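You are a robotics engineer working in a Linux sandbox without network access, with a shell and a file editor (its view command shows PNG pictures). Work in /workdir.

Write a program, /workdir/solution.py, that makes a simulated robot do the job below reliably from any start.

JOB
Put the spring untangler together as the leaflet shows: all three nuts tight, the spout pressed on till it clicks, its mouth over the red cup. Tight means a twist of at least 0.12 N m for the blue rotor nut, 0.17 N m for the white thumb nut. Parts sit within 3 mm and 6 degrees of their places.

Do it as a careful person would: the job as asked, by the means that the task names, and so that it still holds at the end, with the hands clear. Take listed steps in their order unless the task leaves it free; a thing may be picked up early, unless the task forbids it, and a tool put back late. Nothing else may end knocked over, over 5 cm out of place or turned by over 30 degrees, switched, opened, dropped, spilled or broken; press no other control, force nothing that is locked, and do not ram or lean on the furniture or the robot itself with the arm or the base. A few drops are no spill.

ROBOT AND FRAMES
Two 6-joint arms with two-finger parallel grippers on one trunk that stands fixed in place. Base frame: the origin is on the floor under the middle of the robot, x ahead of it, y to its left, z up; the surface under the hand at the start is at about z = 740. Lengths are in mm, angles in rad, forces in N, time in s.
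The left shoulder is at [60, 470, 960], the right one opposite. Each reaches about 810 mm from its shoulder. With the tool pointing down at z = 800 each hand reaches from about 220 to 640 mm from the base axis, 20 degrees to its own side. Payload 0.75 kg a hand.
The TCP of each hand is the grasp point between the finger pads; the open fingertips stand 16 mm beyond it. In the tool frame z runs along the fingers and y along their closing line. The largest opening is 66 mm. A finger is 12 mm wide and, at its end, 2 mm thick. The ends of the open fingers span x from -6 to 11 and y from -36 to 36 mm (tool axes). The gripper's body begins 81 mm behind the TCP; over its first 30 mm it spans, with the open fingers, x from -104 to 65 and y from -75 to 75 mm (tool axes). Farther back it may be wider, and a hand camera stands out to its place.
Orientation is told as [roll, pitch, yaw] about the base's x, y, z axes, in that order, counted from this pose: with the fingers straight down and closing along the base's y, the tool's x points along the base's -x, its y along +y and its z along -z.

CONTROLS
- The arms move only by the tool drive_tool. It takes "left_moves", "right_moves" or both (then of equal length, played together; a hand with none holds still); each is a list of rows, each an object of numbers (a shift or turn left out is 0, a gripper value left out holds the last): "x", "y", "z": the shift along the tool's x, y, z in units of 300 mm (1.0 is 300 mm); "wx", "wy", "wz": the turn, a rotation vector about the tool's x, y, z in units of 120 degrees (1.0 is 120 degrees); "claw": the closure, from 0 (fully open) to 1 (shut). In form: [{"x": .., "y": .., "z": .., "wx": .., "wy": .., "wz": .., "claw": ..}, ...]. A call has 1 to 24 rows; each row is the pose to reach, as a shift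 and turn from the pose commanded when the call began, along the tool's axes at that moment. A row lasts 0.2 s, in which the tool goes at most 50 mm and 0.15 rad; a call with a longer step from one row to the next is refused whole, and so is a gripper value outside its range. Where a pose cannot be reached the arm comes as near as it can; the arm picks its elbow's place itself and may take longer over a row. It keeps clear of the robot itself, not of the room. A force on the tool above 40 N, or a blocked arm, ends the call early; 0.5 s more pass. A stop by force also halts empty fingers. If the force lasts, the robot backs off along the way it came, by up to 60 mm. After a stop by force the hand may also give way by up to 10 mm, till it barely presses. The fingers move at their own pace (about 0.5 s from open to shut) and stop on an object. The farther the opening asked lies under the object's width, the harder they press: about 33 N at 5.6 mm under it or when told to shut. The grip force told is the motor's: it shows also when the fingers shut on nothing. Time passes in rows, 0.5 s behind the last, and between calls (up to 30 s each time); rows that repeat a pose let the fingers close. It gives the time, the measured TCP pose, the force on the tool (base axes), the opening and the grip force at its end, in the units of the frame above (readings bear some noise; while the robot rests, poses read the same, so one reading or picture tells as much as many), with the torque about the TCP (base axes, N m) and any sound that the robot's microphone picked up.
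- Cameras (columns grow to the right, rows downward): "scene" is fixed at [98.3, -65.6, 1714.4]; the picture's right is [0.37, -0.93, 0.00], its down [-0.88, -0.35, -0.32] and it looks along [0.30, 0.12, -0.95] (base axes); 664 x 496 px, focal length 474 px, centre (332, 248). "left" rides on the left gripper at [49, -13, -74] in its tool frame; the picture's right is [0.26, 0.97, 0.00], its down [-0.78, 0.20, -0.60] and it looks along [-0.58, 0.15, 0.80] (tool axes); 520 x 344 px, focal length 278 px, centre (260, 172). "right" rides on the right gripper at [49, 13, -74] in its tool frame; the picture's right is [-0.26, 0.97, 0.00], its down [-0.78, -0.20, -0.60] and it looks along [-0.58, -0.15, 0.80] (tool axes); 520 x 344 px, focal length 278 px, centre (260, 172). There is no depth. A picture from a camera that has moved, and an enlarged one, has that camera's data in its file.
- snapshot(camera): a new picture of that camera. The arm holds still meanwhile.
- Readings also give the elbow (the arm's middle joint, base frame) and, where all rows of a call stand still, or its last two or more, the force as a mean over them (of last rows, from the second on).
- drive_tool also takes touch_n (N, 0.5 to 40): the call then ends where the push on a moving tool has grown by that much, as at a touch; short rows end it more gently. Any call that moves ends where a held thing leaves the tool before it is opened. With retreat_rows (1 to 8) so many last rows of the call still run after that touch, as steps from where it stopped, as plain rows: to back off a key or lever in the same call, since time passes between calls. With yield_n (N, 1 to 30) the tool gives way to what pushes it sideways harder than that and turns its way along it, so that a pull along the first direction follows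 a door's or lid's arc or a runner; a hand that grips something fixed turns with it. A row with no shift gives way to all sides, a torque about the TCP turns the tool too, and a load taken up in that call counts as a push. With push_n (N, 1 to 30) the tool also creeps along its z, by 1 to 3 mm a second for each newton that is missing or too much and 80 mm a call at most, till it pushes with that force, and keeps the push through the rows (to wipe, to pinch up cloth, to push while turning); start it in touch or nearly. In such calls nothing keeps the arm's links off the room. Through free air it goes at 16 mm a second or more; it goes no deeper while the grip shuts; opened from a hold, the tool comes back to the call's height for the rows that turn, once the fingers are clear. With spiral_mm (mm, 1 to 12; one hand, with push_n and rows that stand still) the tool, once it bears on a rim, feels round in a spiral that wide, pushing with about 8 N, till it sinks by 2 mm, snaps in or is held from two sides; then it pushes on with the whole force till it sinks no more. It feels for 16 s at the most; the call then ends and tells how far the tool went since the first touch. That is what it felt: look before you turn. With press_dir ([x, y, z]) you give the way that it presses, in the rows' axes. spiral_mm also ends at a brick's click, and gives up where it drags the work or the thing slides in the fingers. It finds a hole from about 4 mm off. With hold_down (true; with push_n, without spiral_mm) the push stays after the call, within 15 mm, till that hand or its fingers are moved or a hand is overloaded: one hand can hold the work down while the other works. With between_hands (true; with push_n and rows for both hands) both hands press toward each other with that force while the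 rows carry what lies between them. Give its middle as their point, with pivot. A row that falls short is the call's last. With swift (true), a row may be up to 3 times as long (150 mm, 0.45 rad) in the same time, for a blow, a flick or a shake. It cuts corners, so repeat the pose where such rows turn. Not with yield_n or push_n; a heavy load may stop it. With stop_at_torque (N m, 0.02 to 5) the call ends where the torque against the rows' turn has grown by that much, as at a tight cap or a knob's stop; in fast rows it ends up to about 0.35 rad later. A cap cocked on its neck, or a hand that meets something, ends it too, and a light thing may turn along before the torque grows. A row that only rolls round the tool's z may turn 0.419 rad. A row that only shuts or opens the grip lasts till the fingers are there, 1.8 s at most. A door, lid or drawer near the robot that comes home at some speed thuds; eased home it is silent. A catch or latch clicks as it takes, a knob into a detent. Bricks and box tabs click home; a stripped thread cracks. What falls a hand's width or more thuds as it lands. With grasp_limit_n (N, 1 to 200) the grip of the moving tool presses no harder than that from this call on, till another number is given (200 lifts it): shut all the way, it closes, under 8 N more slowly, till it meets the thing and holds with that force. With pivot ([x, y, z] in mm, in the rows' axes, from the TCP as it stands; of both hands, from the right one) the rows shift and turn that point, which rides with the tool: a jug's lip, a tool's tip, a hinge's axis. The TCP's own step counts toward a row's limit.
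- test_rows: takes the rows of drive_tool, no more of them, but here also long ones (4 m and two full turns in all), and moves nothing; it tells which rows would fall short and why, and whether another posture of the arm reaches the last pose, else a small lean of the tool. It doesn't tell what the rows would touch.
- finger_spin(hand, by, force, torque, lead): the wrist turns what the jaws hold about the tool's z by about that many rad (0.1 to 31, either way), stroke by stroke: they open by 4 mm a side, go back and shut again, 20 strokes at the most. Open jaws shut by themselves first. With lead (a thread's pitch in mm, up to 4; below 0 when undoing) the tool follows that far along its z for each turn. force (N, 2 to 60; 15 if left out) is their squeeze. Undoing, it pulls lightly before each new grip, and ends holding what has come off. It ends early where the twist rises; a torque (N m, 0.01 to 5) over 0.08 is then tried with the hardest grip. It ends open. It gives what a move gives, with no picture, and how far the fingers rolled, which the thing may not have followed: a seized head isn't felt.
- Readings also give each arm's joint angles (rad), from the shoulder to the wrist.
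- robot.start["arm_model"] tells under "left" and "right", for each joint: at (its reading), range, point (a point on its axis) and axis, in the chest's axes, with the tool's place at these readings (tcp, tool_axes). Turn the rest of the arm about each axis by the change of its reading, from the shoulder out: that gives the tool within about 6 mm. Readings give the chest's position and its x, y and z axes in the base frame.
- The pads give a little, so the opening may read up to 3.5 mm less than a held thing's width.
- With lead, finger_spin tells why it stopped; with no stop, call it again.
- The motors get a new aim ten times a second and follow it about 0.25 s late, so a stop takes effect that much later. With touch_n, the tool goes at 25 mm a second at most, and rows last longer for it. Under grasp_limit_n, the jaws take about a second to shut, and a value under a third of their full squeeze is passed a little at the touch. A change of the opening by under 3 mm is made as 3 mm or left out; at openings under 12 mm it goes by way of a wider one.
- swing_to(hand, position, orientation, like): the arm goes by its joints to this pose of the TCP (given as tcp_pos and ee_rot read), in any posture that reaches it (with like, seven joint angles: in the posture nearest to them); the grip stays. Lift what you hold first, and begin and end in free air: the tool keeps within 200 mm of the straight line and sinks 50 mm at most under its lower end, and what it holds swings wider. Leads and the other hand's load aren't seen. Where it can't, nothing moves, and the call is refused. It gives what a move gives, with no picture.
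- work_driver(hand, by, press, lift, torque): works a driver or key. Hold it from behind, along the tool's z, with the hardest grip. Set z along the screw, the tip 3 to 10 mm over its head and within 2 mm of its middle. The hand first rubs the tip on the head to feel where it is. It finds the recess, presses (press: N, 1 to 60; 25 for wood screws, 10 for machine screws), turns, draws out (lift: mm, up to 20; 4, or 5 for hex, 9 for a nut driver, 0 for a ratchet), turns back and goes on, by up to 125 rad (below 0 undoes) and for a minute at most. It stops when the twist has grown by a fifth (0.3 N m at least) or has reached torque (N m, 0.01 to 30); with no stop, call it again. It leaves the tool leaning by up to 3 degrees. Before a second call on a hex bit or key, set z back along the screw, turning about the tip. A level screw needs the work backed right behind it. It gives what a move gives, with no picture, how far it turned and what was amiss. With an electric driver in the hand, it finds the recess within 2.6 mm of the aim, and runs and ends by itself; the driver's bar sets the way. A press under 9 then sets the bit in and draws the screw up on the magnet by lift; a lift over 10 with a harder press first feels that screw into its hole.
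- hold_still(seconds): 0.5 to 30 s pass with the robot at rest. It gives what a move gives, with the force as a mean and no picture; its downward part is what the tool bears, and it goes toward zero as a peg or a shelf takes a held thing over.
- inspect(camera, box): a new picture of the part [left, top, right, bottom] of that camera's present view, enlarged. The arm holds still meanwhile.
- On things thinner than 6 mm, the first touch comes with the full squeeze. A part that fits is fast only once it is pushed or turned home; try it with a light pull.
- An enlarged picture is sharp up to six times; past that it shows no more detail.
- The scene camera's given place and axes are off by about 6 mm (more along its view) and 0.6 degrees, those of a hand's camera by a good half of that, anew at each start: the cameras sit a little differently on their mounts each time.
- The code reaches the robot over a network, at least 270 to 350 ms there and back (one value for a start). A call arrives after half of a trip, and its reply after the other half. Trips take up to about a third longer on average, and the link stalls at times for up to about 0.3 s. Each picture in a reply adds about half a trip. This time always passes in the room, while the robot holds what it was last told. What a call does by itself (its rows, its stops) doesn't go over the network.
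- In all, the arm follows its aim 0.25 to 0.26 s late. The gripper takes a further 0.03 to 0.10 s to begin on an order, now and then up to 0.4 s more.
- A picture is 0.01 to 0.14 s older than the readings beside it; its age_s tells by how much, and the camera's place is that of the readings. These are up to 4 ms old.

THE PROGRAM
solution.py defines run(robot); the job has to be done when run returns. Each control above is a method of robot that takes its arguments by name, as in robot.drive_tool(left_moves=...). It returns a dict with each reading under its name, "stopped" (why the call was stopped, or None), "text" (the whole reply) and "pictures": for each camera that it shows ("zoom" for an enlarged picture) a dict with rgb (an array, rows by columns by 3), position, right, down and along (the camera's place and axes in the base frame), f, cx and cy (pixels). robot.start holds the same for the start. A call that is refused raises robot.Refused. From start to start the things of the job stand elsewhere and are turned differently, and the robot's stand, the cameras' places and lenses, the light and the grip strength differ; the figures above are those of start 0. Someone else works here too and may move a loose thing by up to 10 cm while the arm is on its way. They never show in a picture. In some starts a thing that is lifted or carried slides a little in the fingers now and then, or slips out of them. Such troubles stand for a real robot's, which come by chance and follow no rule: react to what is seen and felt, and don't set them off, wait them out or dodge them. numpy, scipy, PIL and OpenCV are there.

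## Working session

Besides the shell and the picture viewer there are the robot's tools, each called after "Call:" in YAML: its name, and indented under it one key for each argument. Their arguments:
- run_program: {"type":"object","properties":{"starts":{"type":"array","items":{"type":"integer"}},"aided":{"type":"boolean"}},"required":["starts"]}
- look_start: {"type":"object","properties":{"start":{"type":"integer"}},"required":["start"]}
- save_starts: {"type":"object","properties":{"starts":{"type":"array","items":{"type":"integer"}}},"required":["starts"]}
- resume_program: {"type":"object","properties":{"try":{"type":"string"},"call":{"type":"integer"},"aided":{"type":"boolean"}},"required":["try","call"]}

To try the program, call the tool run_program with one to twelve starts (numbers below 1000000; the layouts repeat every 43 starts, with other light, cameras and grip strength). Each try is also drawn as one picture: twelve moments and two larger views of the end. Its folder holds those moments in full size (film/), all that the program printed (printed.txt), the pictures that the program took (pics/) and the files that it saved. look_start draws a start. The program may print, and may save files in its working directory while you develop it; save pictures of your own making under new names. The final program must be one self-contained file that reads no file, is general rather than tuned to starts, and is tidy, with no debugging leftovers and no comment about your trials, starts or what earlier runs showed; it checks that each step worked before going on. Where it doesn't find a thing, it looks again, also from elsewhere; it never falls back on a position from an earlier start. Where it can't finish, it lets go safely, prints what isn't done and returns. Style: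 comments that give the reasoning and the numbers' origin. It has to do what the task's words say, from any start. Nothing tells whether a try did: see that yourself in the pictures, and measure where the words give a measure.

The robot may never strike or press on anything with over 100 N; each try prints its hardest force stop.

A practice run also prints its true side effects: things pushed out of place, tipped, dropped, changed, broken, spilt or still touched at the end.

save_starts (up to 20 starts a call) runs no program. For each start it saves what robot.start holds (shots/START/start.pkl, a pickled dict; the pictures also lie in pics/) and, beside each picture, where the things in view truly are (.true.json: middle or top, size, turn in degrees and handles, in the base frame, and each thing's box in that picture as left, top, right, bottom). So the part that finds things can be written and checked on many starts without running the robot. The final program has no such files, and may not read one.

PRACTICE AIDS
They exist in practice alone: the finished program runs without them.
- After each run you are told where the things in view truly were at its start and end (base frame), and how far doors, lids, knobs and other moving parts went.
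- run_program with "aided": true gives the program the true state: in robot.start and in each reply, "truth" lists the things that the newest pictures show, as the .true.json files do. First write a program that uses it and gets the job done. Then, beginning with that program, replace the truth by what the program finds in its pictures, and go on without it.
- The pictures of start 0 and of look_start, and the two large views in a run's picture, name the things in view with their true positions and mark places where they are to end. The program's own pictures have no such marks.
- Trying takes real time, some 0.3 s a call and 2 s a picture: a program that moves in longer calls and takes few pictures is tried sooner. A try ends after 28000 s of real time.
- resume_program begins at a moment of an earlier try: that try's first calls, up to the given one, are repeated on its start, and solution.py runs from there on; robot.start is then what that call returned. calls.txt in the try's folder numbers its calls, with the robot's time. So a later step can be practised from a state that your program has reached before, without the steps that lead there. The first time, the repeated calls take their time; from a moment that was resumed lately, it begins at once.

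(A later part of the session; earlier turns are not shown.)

Call:
run_program:
  starts: [129,131,133,134,138,141,142,147,148,154,156,160]

```text
start 129: the program ran to its end; ended at 1539 s after 882 calls; force stops 0; side effects: none; picture: runs/043_start129/film.png
truly, at the start (base frame, mm): untangler base middle [524.0, 96.0, 823.0], turned -78.0 degrees; orange rotor middle [344.0, 165.0, 748.0], turned -96.0 degrees; clear drum middle [529.0, 267.0, 775.0], turned 87.0 degrees; black drum lid middle [361.0, 293.0, 751.0], turned 110.0 degrees; red catch cup middle [317.0, -103.0, 764.0], turned 17.0 degrees; yellow funnel middle [387.0, 12.0, 766.0], turned -35.0 degrees; blue rotor nut middle [615.0, 233.0, 747.0], turned -130.0 degrees; white thumb nut middle [286.0, 21.0, 747.0], turned -151.0 degrees; white thumb nut middle [512.0, -190.0, 747.0], turned 43.0 degrees; grey outlet spout middle [511.0, -187.0, 749.0], turned -150.0 degrees; brass thumb nut middle [463.0, -233.0, 747.0], turned -90.0 degrees; peg board middle [535.0, -101.0, 759.0], turned -90.0 degrees; ram bar middle [400.0, -290.0, 747.0], turned -90.0 degrees; steel lever middle [330.0, -293.0, 754.0], turned -180.0 degrees; red spacer middle [523.0, -235.0, 750.0], turned -90.0 degrees; brass thumb nut middle [463.0, -293.0, 747.0], turned -90.0 degrees
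truly, at the end (base frame, mm): untangler base middle [467.0, 139.0, 823.0], turned -72.0 degrees; orange rotor middle [457.0, 172.0, 829.0], turned -178.0 degrees; clear drum middle [457.0, 172.0, 847.0], turned -2.0 degrees; black drum lid middle [457.0, 172.0, 893.0], turned -72.0 degrees; red catch cup middle [485.0, 84.0, 836.0], turned 33.0 degrees; yellow funnel middle [452.0, 189.0, 913.0], turned -16.0 degrees; white thumb nut middle [506.0, 187.0, 897.0], turned 23.0 degrees; white thumb nut middle [407.0, 156.0, 897.0], turned 5.0 degrees; grey outlet spout middle [473.0, 118.0, 907.0], turned -74.0 degrees; black ball knob middle [330.0, -440.0, 753.0], turned -90.0 degrees; steel lever middle [330.0, -293.0, 754.0], turned -180.0 degrees; brass die middle [400.0, -440.0, 751.0], turned -90.0 degrees; ram bar middle [400.0, -290.0, 747.0], turned -90.0 degrees; blue bridge middle [383.0, -610.0, 765.0], turned -90.0 degrees; brass thumb nut middle [463.0, -293.0, 747.0], turned -90.0 degrees; brass thumb nut middle [463.0, -233.0, 747.0], turned -90.0 degrees
[882 t1539] END at step 14 of 14

start 131: the program ran to its end; ended at 1655 s after 900 calls; force stops 0; side effects: none; picture: runs/043_start131/film.png
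truly, at the start (base frame, mm): untangler base middle [490.0, 34.0, 823.0], turned -91.0 degrees; orange rotor middle [289.0, 127.0, 748.0], turned 12.0 degrees; clear drum middle [507.0, 246.0, 775.0], turned 150.0 degrees; black drum lid middle [352.0, 227.0, 751.0], turned -90.0 degrees; red catch cup middle [301.0, -169.0, 764.0], turned 17.0 degrees; yellow funnel middle [353.0, -55.0, 766.0], turned -4.0 degrees; blue rotor nut middle [224.0, 192.0, 747.0], turned -94.0 degrees; white thumb nut middle [262.0, -32.0, 747.0], turned 68.0 degrees; white thumb nut middle [341.0, 60.0, 747.0], turned 144.0 degrees; grey outlet spout middle [426.0, -189.0, 756.0], turned -112.0 degrees; peg board middle [484.0, -179.0, 759.0], turned -105.0 degrees; brass thumb nut middle [413.0, -283.0, 747.0], turned -90.0 degrees; red spacer middle [473.0, -285.0, 750.0], turned -90.0 degrees; ram bar middle [350.0, -340.0, 747.0], turned -90.0 degrees; brass thumb nut middle [413.0, -343.0, 747.0], turned -90.0 degrees; leaflet middle [715.0, 6.0, 873.0], turned -78.0 degrees
truly, at the end (base frame, mm): untangler base middle [428.0, 97.0, 823.0], turned -76.0 degrees; clear drum middle [420.0, 130.0, 847.0], turned 69.0 degrees; black drum lid middle [420.0, 129.0, 893.0], turned -76.0 degrees; red catch cup middle [442.0, 41.0, 836.0], turned -90.0 degrees; yellow funnel middle [416.0, 147.0, 913.0], turned 24.0 degrees; white thumb nut middle [370.0, 118.0, 897.0], turned 128.0 degrees; white thumb nut middle [471.0, 142.0, 897.0], turned 104.0 degrees; grey outlet spout middle [433.0, 75.0, 907.0], turned -76.0 degrees; steel lever middle [280.0, -343.0, 754.0], turned 180.0 degrees; black ball knob middle [280.0, -490.0, 753.0], turned -90.0 degrees; ram bar middle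 [350.0, -340.0, 747.0], turned -90.0 degrees; brass die middle [350.0, -490.0, 751.0], turned -90.0 degrees; brass thumb nut middle [413.0, -343.0, 747.0], turned -90.0 degrees; brass thumb nut middle [413.0, -283.0, 747.0], turned -90.0 degrees; red spacer middle [473.0, -340.0, 750.0], turned -90.0 degrees; red spacer middle [473.0, -285.0, 750.0], turned -90.0 degrees
[900 t1655] END at step 14 of 14

start 133: the program ran to its end; ended at 1846 s after 1017 calls; force stops 0; side effects: none; picture: runs/043_start133/film.png
truly, at the start (base frame, mm): untangler base middle [468.0, 55.0, 823.0], turned 6.0 degrees; orange rotor middle [418.0, 176.0, 748.0], turned 81.0 degrees; clear drum middle [437.0, 293.0, 775.0], turned -150.0 degrees; black drum lid middle [294.0, 319.0, 751.0], turned -90.0 degrees; red catch cup middle [283.0, -138.0, 764.0], turned 159.0 degrees; yellow funnel middle [305.0, 0.0, 766.0], turned 119.0 degrees; blue rotor nut middle [413.0, -185.0, 747.0], turned -90.0 degrees; white thumb nut middle [385.0, -97.0, 747.0], turned 46.0 degrees; white thumb nut middle [259.0, 135.0, 747.0], turned -153.0 degrees; grey outlet spout middle [320.0, 136.0, 749.0], turned 93.0 degrees; brass thumb nut middle [413.0, -233.0, 747.0], turned -90.0 degrees; ram bar middle [350.0, -290.0, 747.0], turned -90.0 degrees; steel lever middle [280.0, -293.0, 754.0], turned 180.0 degrees; peg board middle [485.0, -101.0, 759.0], turned -90.0 degrees; red spacer middle [473.0, -235.0, 750.0], turned -90.0 degrees; brass thumb nut middle [413.0, -293.0, 747.0], turned -90.0 degrees
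truly, at the end (base frame, mm): untangler base middle [425.0, 133.0, 823.0], turned -5.0 degrees; orange rotor middle [391.0, 136.0, 829.0], turned -20.0 degrees; clear drum middle [391.0, 136.0, 847.0], turned 126.0 degrees; black drum lid middle [391.0, 136.0, 893.0], turned -5.0 degrees; red catch cup middle [483.0, 129.0, 836.0], turned -116.0 degrees; yellow funnel middle [373.0, 137.0, 913.0], turned 130.0 degrees; white thumb nut middle [387.0, 84.0, 897.0], turned -98.0 degrees; white thumb nut middle [395.0, 188.0, 897.0], turned -63.0 degrees; grey outlet spout middle [447.0, 132.0, 907.0], turned -4.0 degrees; black ball knob middle [280.0, -440.0, 753.0], turned -90.0 degrees; steel lever middle [280.0, -293.0, 754.0], turned 180.0 degrees; brass die middle [350.0, -440.0, 751.0], turned -90.0 degrees; ram bar middle [350.0, -290.0, 747.0], turned -90.0 degrees; brass thumb nut middle [413.0, -293.0, 747.0], turned -90.0 degrees; blue bridge middle [332.0, -610.0, 765.0], turned -90.0 degrees; brass thumb nut middle [413.0, -233.0, 747.0], turned -90.0 degrees
[1017 t1846] END at step 14 of 14

start 134: the program ran to its end; ended at 1547 s after 871 calls; force stops 0; side effects: none; picture: runs/043_start134/film.png
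truly, at the start (base frame, mm): untangler base middle [506.0, 64.0, 823.0], turned -83.0 degrees; orange rotor middle [260.0, 173.0, 748.0], turned -113.0 degrees; clear drum middle [561.0, 283.0, 775.0], turned 91.0 degrees; black drum lid middle [305.0, 289.0, 751.0], turned -77.0 degrees; red catch cup middle [282.0, -52.0, 764.0], turned 5.0 degrees; yellow funnel middle [375.0, 24.0, 766.0], turned -22.0 degrees; blue rotor nut middle [279.0, 58.0, 747.0], turned -80.0 degrees; white thumb nut middle [386.0, -58.0, 747.0], turned -70.0 degrees; white thumb nut middle [444.0, 252.0, 747.0], turned -27.0 degrees; grey outlet spout middle [379.0, -185.0, 749.0], turned 151.0 degrees; peg board middle [479.0, -105.0, 759.0], turned -90.0 degrees; brass thumb nut middle [413.0, -233.0, 747.0], turned -90.0 degrees; ram bar middle [350.0, -290.0, 747.0], turned -90.0 degrees; brass thumb nut middle [413.0, -293.0, 747.0], turned -90.0 degrees; steel lever middle [280.0, -293.0, 754.0], turned 180.0 degrees; red spacer middle [473.0, -290.0, 750.0], turned -90.0 degrees
truly, at the end (base frame, mm): untangler base middle [471.0, 140.0, 823.0], turned -70.0 degrees; orange rotor middle [459.0, 172.0, 829.0], turned 5.0 degrees; clear drum middle [459.0, 172.0, 847.0], turned 33.0 degrees; black drum lid middle [459.0, 171.0, 893.0], turned -70.0 degrees; red catch cup middle [491.0, 85.0, 836.0], turned 25.0 degrees; yellow funnel middle [453.0, 188.0, 913.0], turned -17.0 degrees; white thumb nut middle [410.0, 154.0, 897.0], turned 159.0 degrees; white thumb nut middle [508.0, 190.0, 897.0], turned -29.0 degrees; grey outlet spout middle [479.0, 119.0, 907.0], turned -70.0 degrees; black ball knob middle [280.0, -440.0, 753.0], turned -90.0 degrees; steel lever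 middle [280.0, -293.0, 754.0], turned 180.0 degrees; brass die middle [350.0, -440.0, 751.0], turned -90.0 degrees; ram bar middle [350.0, -290.0, 747.0], turned -90.0 degrees; brass thumb nut middle [413.0, -293.0, 747.0], turned -90.0 degrees; blue bridge middle [332.0, -610.0, 765.0], turned -90.0 degrees; brass thumb nut middle [413.0, -233.0, 747.0], turned -90.0 degrees
[871 t1547] END at step 14 of 14

start 138: the program ran to its end; ended at 1602 s after 905 calls; force stops 0; side effects: none; picture: runs/043_start138/film.png
truly, at the start (base frame, mm): untangler base middle [535.0, 63.0, 823.0], turned -91.0 degrees; orange rotor middle [365.0, 62.0, 748.0], turned -62.0 degrees; clear drum middle [593.0, 245.0, 775.0], turned -14.0 degrees; black drum lid middle [335.0, 205.0, 751.0], turned 80.0 degrees; red catch cup middle [433.0, -161.0, 764.0], turned 144.0 degrees; yellow funnel middle [605.0, -199.0, 766.0], turned 90.0 degrees; blue rotor nut middle [386.0, -43.0, 747.0], turned -35.0 degrees; white thumb nut middle [281.0, 16.0, 747.0], turned -158.0 degrees; white thumb nut middle [339.0, -30.0, 747.0], turned 105.0 degrees; grey outlet spout middle [454.0, -77.0, 749.0], turned 93.0 degrees; brass thumb nut middle [463.0, -283.0, 747.0], turned -90.0 degrees; peg board middle [557.0, -124.0, 759.0], turned -91.0 degrees; ram bar middle [400.0, -340.0, 747.0], turned -90.0 degrees; steel lever middle [330.0, -343.0, 754.0], turned 180.0 degrees; red spacer middle [523.0, -285.0, 750.0], turned -90.0 degrees; return spring middle [580.0, -285.0, 762.0], turned -90.0 degrees
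truly, at the end (base frame, mm): untangler base middle [461.0, 127.0, 823.0], turned -76.0 degrees; orange rotor middle [453.0, 160.0, 829.0], turned 179.0 degrees; clear drum middle [454.0, 160.0, 847.0], turned 58.0 degrees; black drum lid middle [453.0, 160.0, 893.0], turned -76.0 degrees; red catch cup middle [476.0, 71.0, 836.0], turned -111.0 degrees; yellow funnel middle [449.0, 178.0, 913.0], turned 149.0 degrees; white thumb nut middle [504.0, 173.0, 897.0], turned -171.0 degrees; white thumb nut middle [403.0, 147.0, 897.0], turned 162.0 degrees; grey outlet spout middle [467.0, 106.0, 907.0], turned -76.0 degrees; steel lever middle [330.0, -343.0, 754.0], turned 180.0 degrees; black ball knob middle [330.0, -490.0, 753.0], turned -90.0 degrees; ram bar middle [400.0, -340.0, 747.0], turned -90.0 degrees; brass die middle [400.0, -490.0, 751.0], turned -90.0 degrees; brass thumb nut middle [463.0, -343.0, 747.0], turned -90.0 degrees; brass thumb nut middle [463.0, -283.0, 747.0], turned -90.0 degrees; red spacer middle [523.0, -340.0, 750.0], turned -90.0 degrees
[905 t1602] END at step 14 of 14

start 141: the program ran to its end; ended at 1534 s after 910 calls; force stops 0; side effects: none; picture: runs/043_start141/film.png
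truly, at the start (base frame, mm): untangler base middle [489.0, 85.0, 823.0], turned 180.0 degrees; orange rotor middle [311.0, 209.0, 748.0], turned -35.0 degrees; clear drum middle [588.0, 251.0, 775.0], turned -75.0 degrees; black drum lid middle [450.0, 242.0, 751.0], turned -85.0 degrees; red catch cup middle [320.0, -51.0, 764.0], turned -145.0 degrees; yellow funnel middle [587.0, -112.0, 766.0], turned 59.0 degrees; blue rotor nut middle [337.0, -123.0, 747.0], turned -99.0 degrees; white thumb nut middle [300.0, 303.0, 747.0], turned 172.0 degrees; white thumb nut middle [327.0, 46.0, 747.0], turned 32.0 degrees; grey outlet spout middle [430.0, -174.0, 749.0], turned 123.0 degrees; steel lever middle [330.0, -293.0, 754.0], turned 180.0 degrees; ram bar middle [400.0, -290.0, 747.0], turned -90.0 degrees; brass thumb nut middle [463.0, -233.0, 747.0], turned -90.0 degrees; peg board middle [517.0, -64.0, 759.0], turned -79.0 degrees; brass thumb nut middle [463.0, -293.0, 747.0], turned -90.0 degrees; red spacer middle [523.0, -235.0, 750.0], turned -90.0 degrees
truly, at the end (base frame, mm): untangler base middle [391.0, 161.0, 823.0], turned 164.0 degrees; orange rotor middle [424.0, 152.0, 829.0], turned -16.0 degrees; clear drum middle [424.0, 152.0, 847.0], turned -93.0 degrees; black drum lid middle [424.0, 151.0, 893.0], turned 164.0 degrees; red catch cup middle [336.0, 178.0, 836.0], turned -131.0 degrees; yellow funnel middle [441.0, 146.0, 913.0], turned 102.0 degrees; blue rotor nut middle [423.0, 151.0, 844.0], turned -83.0 degrees; white thumb nut middle [409.0, 102.0, 897.0], turned -156.0 degrees; white thumb nut middle [438.0, 201.0, 897.0], turned -12.0 degrees; grey outlet spout middle [370.0, 167.0, 907.0], turned 163.0 degrees; black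 ball knob middle [330.0, -440.0, 753.0], turned -90.0 degrees; steel lever middle [330.0, -293.0, 754.0], turned 180.0 degrees; brass die middle [400.0, -440.0, 751.0], turned -90.0 degrees; ram bar middle [400.0, -290.0, 747.0], turned -90.0 degrees; brass thumb nut middle [463.0, -293.0, 747.0], turned -90.0 degrees; blue bridge middle [382.0, -610.0, 765.0], turned -90.0 degrees
[910 t1534] END at step 14 of 14

start 142: the program ran to its end; ended at 1891 s after 1045 calls; force stops 0; side effects: none; picture: runs/043_start142/film.png
truly, at the start (base frame, mm): untangler base middle [555.0, -11.0, 823.0], turned -111.0 degrees; orange rotor middle [454.0, 166.0, 748.0], turned 0.0 degrees; clear drum middle [572.0, 186.0, 775.0], turned -91.0 degrees; black drum lid middle [351.0, 156.0, 751.0], turned -14.0 degrees; red catch cup middle [423.0, -275.0, 764.0], turned 98.0 degrees; yellow funnel middle [329.0, -212.0, 766.0], turned -162.0 degrees; blue rotor nut middle [411.0, -4.0, 747.0], turned 45.0 degrees; white thumb nut middle [412.0, -65.0, 747.0], turned 120.0 degrees; white thumb nut middle [366.0, -215.0, 747.0], turned 115.0 degrees; grey outlet spout middle [347.0, -76.0, 749.0], turned -18.0 degrees; brass thumb nut middle [463.0, -333.0, 747.0], turned -90.0 degrees; red spacer middle [523.0, -335.0, 750.0], turned -90.0 degrees; brass thumb nut middle [463.0, -393.0, 747.0], turned -90.0 degrees; return spring middle [580.0, -335.0, 762.0], turned -90.0 degrees; ram bar middle [400.0, -390.0, 747.0], turned -90.0 degrees; red spacer middle [523.0, -390.0, 750.0], turned -90.0 degrees
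truly, at the end (base frame, mm): untangler base middle [407.0, 111.0, 823.0], turned -75.0 degrees; orange rotor middle [397.0, 144.0, 829.0], turned 0.0 degrees; clear drum middle [397.0, 145.0, 847.0], turned -2.0 degrees; black drum lid middle [398.0, 144.0, 893.0], turned -75.0 degrees; red catch cup middle [422.0, 56.0, 836.0], turned -113.0 degrees; yellow funnel middle [393.0, 162.0, 913.0], turned -14.0 degrees; white thumb nut middle [448.0, 158.0, 897.0], turned 37.0 degrees; white thumb nut middle [347.0, 131.0, 897.0], turned 73.0 degrees; grey outlet spout middle [412.0, 90.0, 907.0], turned -75.0 degrees; steel lever middle [330.0, -393.0, 754.0], turned -180.0 degrees; black ball knob middle [330.0, -540.0, 753.0], turned -90.0 degrees; ram bar middle [400.0, -390.0, 747.0], turned -90.0 degrees; brass die middle [400.0, -540.0, 751.0], turned -90.0 degrees; brass thumb nut middle [463.0, -393.0, 747.0], turned -90.0 degrees; brass thumb nut middle [463.0, -333.0, 747.0], turned -90.0 degrees; red spacer middle [523.0, -390.0, 750.0], turned -90.0 degrees
[1045 t1891] END at step 14 of 14

start 147: the program ran to its end; ended at 1563 s after 898 calls; force stops 0; side effects: none; picture: runs/043_start147/film.png
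truly, at the start (base frame, mm): untangler base middle [508.0, 83.0, 823.0], turned -97.0 degrees; orange rotor middle [337.0, 130.0, 748.0], turned 88.0 degrees; clear drum middle [542.0, 246.0, 775.0], turned 10.0 degrees; black drum lid middle [346.0, 309.0, 751.0], turned -23.0 degrees; red catch cup middle [384.0, -166.0, 764.0], turned 68.0 degrees; yellow funnel middle [435.0, -70.0, 766.0], turned 142.0 degrees; blue rotor nut middle [337.0, -33.0, 747.0], turned 65.0 degrees; white thumb nut middle [290.0, -77.0, 747.0], turned -101.0 degrees; white thumb nut middle [306.0, -161.0, 747.0], turned -16.0 degrees; grey outlet spout middle [336.0, 62.0, 749.0], turned 160.0 degrees; peg board middle [505.0, -99.0, 759.0], turned -96.0 degrees; brass thumb nut middle [463.0, -233.0, 747.0], turned -90.0 degrees; ram bar middle [400.0, -290.0, 747.0], turned -90.0 degrees; steel lever middle [330.0, -293.0, 754.0], turned 180.0 degrees; red spacer middle [523.0, -235.0, 750.0], turned -90.0 degrees; red spacer middle [523.0, -290.0, 750.0], turned -90.0 degrees
truly, at the end (base frame, mm): untangler base middle [446.0, 132.0, 823.0], turned -85.0 degrees; orange rotor middle [443.0, 166.0, 829.0], turned 80.0 degrees; clear drum middle [442.0, 166.0, 847.0], turned -106.0 degrees; black drum lid middle [443.0, 165.0, 893.0], turned -85.0 degrees; red catch cup middle [452.0, 74.0, 836.0], turned 163.0 degrees; yellow funnel middle [442.0, 183.0, 913.0], turned 148.0 degrees; white thumb nut middle [495.0, 170.0, 897.0], turned 141.0 degrees; white thumb nut middle [391.0, 161.0, 897.0], turned -38.0 degrees; grey outlet spout middle [448.0, 110.0, 907.0], turned -85.0 degrees; black ball knob middle [330.0, -440.0, 753.0], turned -90.0 degrees; steel lever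 middle [330.0, -293.0, 754.0], turned 180.0 degrees; brass die middle [400.0, -440.0, 751.0], turned -90.0 degrees; ram bar middle [400.0, -290.0, 747.0], turned -90.0 degrees; brass thumb nut middle [463.0, -293.0, 747.0], turned -90.0 degrees; blue bridge middle [382.0, -610.0, 765.0], turned -90.0 degrees; brass thumb nut middle [463.0, -233.0, 747.0], turned -90.0 degrees
[898 t1562] END at step 14 of 14

start 148: the program ran to its end; ended at 1782 s after 1000 calls; force stops 0; side effects: none; picture: runs/043_start148/film.png
truly, at the start (base frame, mm): untangler base middle [471.0, 48.0, 823.0], turned -152.0 degrees; orange rotor middle [254.0, 99.0, 748.0], turned -126.0 degrees; clear drum middle [498.0, 233.0, 775.0], turned -41.0 degrees; black drum lid middle [333.0, 229.0, 751.0], turned -90.0 degrees; red catch cup middle [348.0, -138.0, 764.0], turned -86.0 degrees; yellow funnel middle [435.0, -212.0, 766.0], turned -76.0 degrees; blue rotor nut middle [232.0, 219.0, 747.0], turned 5.0 degrees; white thumb nut middle [226.0, -158.0, 747.0], turned -123.0 degrees; white thumb nut middle [356.0, -229.0, 747.0], turned 145.0 degrees; grey outlet spout middle [340.0, -39.0, 749.0], turned -60.0 degrees; peg board middle [472.0, -138.0, 759.0], turned -81.0 degrees; brass thumb nut middle [413.0, -283.0, 747.0], turned -90.0 degrees; steel lever middle [280.0, -343.0, 754.0], turned -180.0 degrees; ram bar middle [350.0, -340.0, 747.0], turned -90.0 degrees; red spacer middle [473.0, -285.0, 750.0], turned -90.0 degrees; brass thumb nut middle [413.0, -343.0, 747.0], turned -90.0 degrees
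truly, at the end (base frame, mm): untangler base middle [394.0, 150.0, 823.0], turned 170.0 degrees; clear drum middle [427.0, 145.0, 847.0], turned 24.0 degrees; black drum lid middle [428.0, 144.0, 893.0], turned 170.0 degrees; red catch cup middle [337.0, 160.0, 836.0], turned -80.0 degrees; yellow funnel middle [445.0, 141.0, 913.0], turned 35.0 degrees; white thumb nut middle [419.0, 93.0, 897.0], turned 73.0 degrees; white thumb nut middle [437.0, 196.0, 897.0], turned -81.0 degrees; grey outlet spout middle [373.0, 154.0, 907.0], turned 169.0 degrees; steel lever middle [280.0, -343.0, 754.0], turned -180.0 degrees; black ball knob middle [280.0, -490.0, 753.0], turned -90.0 degrees; ram bar middle [350.0, -340.0, 747.0], turned -90.0 degrees; brass die middle [350.0, -490.0, 751.0], turned -90.0 degrees; brass thumb nut middle [413.0, -343.0, 747.0], turned -90.0 degrees; brass thumb nut middle [413.0, -283.0, 747.0], turned -90.0 degrees; red spacer middle [473.0, -340.0, 750.0], turned -90.0 degrees; red spacer middle [473.0, -285.0, 750.0], turned -90.0 degrees
[1000 t1782] END at step 14 of 14

start 154: the program ran to its end; ended at 1741 s after 1004 calls; force stops 0; side effects: none; picture: runs/043_start154/film.png
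truly, at the start (base frame, mm): untangler base middle [558.0, 9.0, 823.0], turned -98.0 degrees; orange rotor middle [335.0, 73.0, 748.0], turned -169.0 degrees; clear drum middle [593.0, 221.0, 775.0], turned -89.0 degrees; black drum lid middle [441.0, 215.0, 751.0], turned 35.0 degrees; red catch cup middle [430.0, -61.0, 764.0], turned -107.0 degrees; yellow funnel middle [582.0, -231.0, 778.0], turned 23.0 degrees; blue rotor nut middle [582.0, 147.0, 747.0], turned 83.0 degrees; white thumb nut middle [290.0, -114.0, 747.0], turned -171.0 degrees; white thumb nut middle [326.0, -208.0, 747.0], turned 137.0 degrees; grey outlet spout middle [328.0, 8.0, 749.0], turned -160.0 degrees; peg board middle [516.0, -228.0, 759.0], turned -120.0 degrees; brass thumb nut middle [463.0, -333.0, 747.0], turned -90.0 degrees; ram bar middle [400.0, -390.0, 747.0], turned -90.0 degrees; red spacer middle [523.0, -335.0, 750.0], turned -90.0 degrees; steel lever middle [330.0, -393.0, 754.0], turned 180.0 degrees; brass thumb nut middle [463.0, -393.0, 747.0], turned -90.0 degrees
truly, at the end (base frame, mm): untangler base middle [459.0, 143.0, 823.0], turned -49.0 degrees; clear drum middle [436.0, 169.0, 847.0], turned -29.0 degrees; black drum lid middle [437.0, 169.0, 893.0], turned -49.0 degrees; red catch cup middle [497.0, 100.0, 836.0], turned -95.0 degrees; yellow funnel middle [425.0, 182.0, 913.0], turned 79.0 degrees; white thumb nut middle [476.0, 203.0, 897.0], turned 132.0 degrees; white thumb nut middle [398.0, 134.0, 897.0], turned -150.0 degrees; grey outlet spout middle [474.0, 127.0, 907.0], turned -48.0 degrees; steel lever middle [330.0, -393.0, 754.0], turned 180.0 degrees; black ball knob middle [330.0, -540.0, 753.0], turned -90.0 degrees; ram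 bar middle [400.0, -390.0, 747.0], turned -90.0 degrees; brass die middle [400.0, -540.0, 751.0], turned -90.0 degrees; brass thumb nut middle [463.0, -393.0, 747.0], turned -90.0 degrees; brass thumb nut middle [463.0, -333.0, 747.0], turned -90.0 degrees; red spacer middle [523.0, -390.0, 750.0], turned -90.0 degrees; red spacer middle [523.0, -335.0, 750.0], turned -90.0 degrees
[1004 t1741] END at step 14 of 14

start 156: the program ran to its end; ended at 1593 s after 889 calls; force stops 0; side effects: none; picture: runs/043_start156/film.png
truly, at the start (base frame, mm): untangler base middle [460.0, -14.0, 823.0], turned -90.0 degrees; orange rotor middle [301.0, 14.0, 748.0], turned -4.0 degrees; clear drum middle [557.0, 162.0, 775.0], turned 77.0 degrees; black drum lid middle [380.0, 182.0, 751.0], turned 26.0 degrees; red catch cup middle [356.0, -161.0, 764.0], turned 23.0 degrees; yellow funnel middle [340.0, -276.0, 766.0], turned -116.0 degrees; blue rotor nut middle [313.0, -49.0, 747.0], turned 172.0 degrees; white thumb nut middle [263.0, 191.0, 747.0], turned 148.0 degrees; white thumb nut middle [586.0, -50.0, 747.0], turned -131.0 degrees; grey outlet spout middle [450.0, -298.0, 749.0], turned -14.0 degrees; peg board middle [485.0, -201.0, 759.0], turned -90.0 degrees; brass thumb nut middle [413.0, -333.0, 747.0], turned -90.0 degrees; red spacer middle [455.0, -350.0, 750.0], turned -88.0 degrees; ram bar middle [350.0, -390.0, 747.0], turned -90.0 degrees; return spring middle [530.0, -335.0, 762.0], turned -90.0 degrees; brass thumb nut middle [413.0, -393.0, 747.0], turned -90.0 degrees
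truly, at the end (base frame, mm): untangler base middle [400.0, 98.0, 823.0], turned -75.0 degrees; clear drum middle [390.0, 131.0, 847.0], turned 107.0 degrees; black drum lid middle [391.0, 130.0, 893.0], turned -75.0 degrees; red catch cup middle [415.0, 42.0, 836.0], turned 158.0 degrees; yellow funnel middle [386.0, 147.0, 913.0], turned 79.0 degrees; white thumb nut middle [441.0, 144.0, 897.0], turned 82.0 degrees; white thumb nut middle [340.0, 117.0, 897.0], turned 74.0 degrees; grey outlet spout middle [406.0, 76.0, 907.0], turned -75.0 degrees; steel lever middle [280.0, -393.0, 754.0], turned -180.0 degrees; ram bar middle [350.0, -390.0, 747.0], turned -90.0 degrees; black ball knob middle [280.0, -540.0, 753.0], turned -90.0 degrees; brass thumb nut middle [413.0, -393.0, 747.0], turned -90.0 degrees; brass die middle [350.0, -540.0, 751.0], turned -90.0 degrees; brass thumb nut middle [413.0, -333.0, 747.0], turned -90.0 degrees; red spacer middle [455.0, -350.0, 750.0], turned -88.0 degrees; red spacer middle [473.0, -390.0, 750.0], turned -90.0 degrees
[889 t1592] END at step 14 of 14

start 160: the program ran to its end; ended at 1798 s after 975 calls; force stops 0; side effects: none; picture: runs/043_start160/film.png
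truly, at the start (base frame, mm): untangler base middle [521.0, -2.0, 823.0], turned -84.0 degrees; orange rotor middle [301.0, 58.0, 748.0], turned 37.0 degrees; clear drum middle [565.0, 187.0, 775.0], turned 41.0 degrees; black drum lid middle [411.0, 219.0, 751.0], turned 45.0 degrees; red catch cup middle [386.0, -164.0, 764.0], turned -33.0 degrees; yellow funnel middle [529.0, -155.0, 778.0], turned 58.0 degrees; blue rotor nut middle [410.0, 73.0, 747.0], turned -179.0 degrees; white thumb nut middle [336.0, -91.0, 747.0], turned 172.0 degrees; white thumb nut middle [419.0, 118.0, 747.0], turned -1.0 degrees; grey outlet spout middle [387.0, 55.0, 749.0], turned -22.0 degrees; peg board middle [527.0, -205.0, 759.0], turned -113.0 degrees; brass thumb nut middle [463.0, -333.0, 747.0], turned -90.0 degrees; steel lever middle [330.0, -393.0, 754.0], turned -180.0 degrees; ram bar middle [400.0, -390.0, 747.0], turned -90.0 degrees
truly, at the end (base frame, mm): untangler base middle [415.0, 94.0, 823.0], turned -60.0 degrees; orange rotor middle [398.0, 124.0, 829.0], turned 15.0 degrees; clear drum middle [398.0, 124.0, 847.0], turned 23.0 degrees; black drum lid middle [398.0, 123.0, 893.0], turned -60.0 degrees; red catch cup middle [444.0, 44.0, 836.0], turned -122.0 degrees; yellow funnel middle [389.0, 139.0, 913.0], turned 28.0 degrees; blue rotor nut middle [399.0, 124.0, 844.0], turned 121.0 degrees; white thumb nut middle [353.0, 98.0, 897.0], turned -143.0 degrees; white thumb nut middle [444.0, 149.0, 897.0], turned 166.0 degrees; grey outlet spout middle [427.0, 75.0, 907.0], turned -60.0 degrees; steel lever middle [330.0, -393.0, 754.0], turned -180.0 degrees; black ball knob middle [330.0, -540.0, 753.0], turned -90.0 degrees; ram bar middle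 [400.0, -390.0, 747.0], turned -90.0 degrees; brass die middle [400.0, -540.0, 751.0], turned -90.0 degrees; brass thumb nut middle [463.0, -393.0, 747.0], turned -90.0 degrees; brass thumb nut middle [463.0, -333.0, 747.0], turned -90.0 degrees
[975 t1798] END at step 14 of 14
```

```bash
cd /workdir && ls runs | tail -20 && for s in 129 131 133 134 138 141 142 147 148 154 156 160; do echo "=== $s"; grep -v "peck\|seat\|turned\|tighten\|stroke\|press \|STEP\|drawn\|calibrated\|passing\|END" runs/043_start$s/log.txt | cut -c1-170 | head -25; done
```

```text
038_start50
038_start65
038_start87
038_start94
039_start94
040_start94
041_start94
042_start94
043_start129
043_start131
043_start133
043_start134
043_start138
043_start141
043_start142
043_start147
043_start148
043_start154
043_start156
043_start160
=== 129
[144 t148]   moving the drum with the left hand
[169 t247]   drawing the base by [-56.  42.] mm with the left hand
[239 t368]   moving the blue nut with the left hand
[549 t937]   moving the white nut with the right hand
=== 131
[148 t151]   moving the lid with the left hand
[172 t250]   drawing the base by [-67.  61.] mm with the left hand
[466 t800]   moving the white nut with the left hand
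[746 t1400]   moving the spout with the right hand
=== 133
[147 t159]   moving the rotor with the left hand
[169 t263]   moving the spout with the left hand
[197 t315]   drawing the base by [-47.  77.] mm with the left hand
[269 t442]   moving the blue nut with the right hand
[643 t1129]   moving the white nut with the right hand
[857 t1566]   moving the spout with the left hand
=== 134
[143 t153]   drawing the base by [-46.  65.] mm with the left hand
[429 t713]   moving the white nut with the left hand
[533 t924]   moving the white nut with the right hand
=== 138
[145 t157]   moving the lid with the left hand
[169 t254]   drawing the base by [-78.  62.] mm with the left hand
[242 t379]   moving the blue nut with the right hand
[573 t1006]   the white nut isn't where it was
[823 t1458]   moving the funnel with the right hand
=== 141
[141 t147]   moving the rotor with the left hand
[166 t241]   moving the lid with the left hand
[192 t282]   drawing the base by [-98.  75.] mm with the left hand
[264 t388]   moving the blue nut with the right hand
[491 t797]   the lid has slipped out of the fingers
=== 142
[187 t262]   moving the rotor with the left hand
[211 t328]   moving the blue nut with the right hand
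[236 t377]   moving the lid with the right hand
[260 t427]   drawing the base by [-161.  119.] mm with the left hand
[288 t479]   drawing the base by [-96.  88.] mm with the left hand
[310 t521]   drawing the base by [-80.  61.] mm with the left hand
[589 t1026]   moving the white nut with the right hand
[695 t1239]   moving the funnel with the right hand
[702 t1254]   the funnel isn't where it was
[723 t1260]   moving the white nut with the right hand
=== 147
[145 t154]   moving the drum with the left hand
[151 t219]   the drum isn't where it was
[174 t224]   drawing the base by [-63.  49.] mm with the left hand
[556 t913]   moving the white nut with the right hand
=== 148
[147 t158]   moving the drum with the left hand
[169 t259]   moving the lid with the left hand
[198 t312]   drawing the base by [-81. 114.] mm with the left hand
[230 t359]   drawing the base by [-34.  42.] mm with the left hand
[529 t902]   moving the white nut with the right hand
[648 t1140]   moving the white nut with the right hand
=== 154
[149 t161]   moving the blue nut with the left hand
[178 t269]   moving the lid with the left hand
[203 t319]   drawing the base by [-127.  128.] mm with the left hand
[532 t890]   moving the white nut with the right hand
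[650 t1106]   moving the white nut with the right hand
[923 t1599]   moving the funnel with the right hand
=== 156
[143 t155]   moving the lid with the left hand
[165 t249]   drawing the base by [-68. 111.] mm with the left hand
[554 t969]   moving the white nut with the right hand
=== 160
[147 t158]   moving the blue nut with the left hand
[170 t263]   moving the lid with the left hand
[197 t316]   moving the white nut with the left hand
[221 t362]   moving the spout with the left hand
[246 t407]   drawing the base by [-117.   93.] mm with the left hand
[282 t469]   moving the rotor with the left hand
[630 t1152]   moving the white nut with the right hand
```

```bash
cd /workdir && cat build.sh && wc -l src/*.py && cat dev/cfg.py
```

```text
#!/bin/bash
# build.sh [exp file]  -> solution.py (with debug hooks when an experiment is given)
cd /workdir
if [ -n "$1" ]; then cat src/*.py dev/debug.py "$@" > solution.py; else cat src/*.py | grep -v '#DEV$' > solution.py; fi
python3 -m py_compile solution.py && wc -l solution.py
   176 src/10_geom.py
   378 src/20_shapes.py
   173 src/25_parts.py
   346 src/30_vision.py
   310 src/40_arm.py
   183 src/50_room.py
   408 src/60_bench.py
   372 src/65_hands.py
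   401 src/70_fitting.py
   150 src/80_job.py
  2897 total
dict()
```

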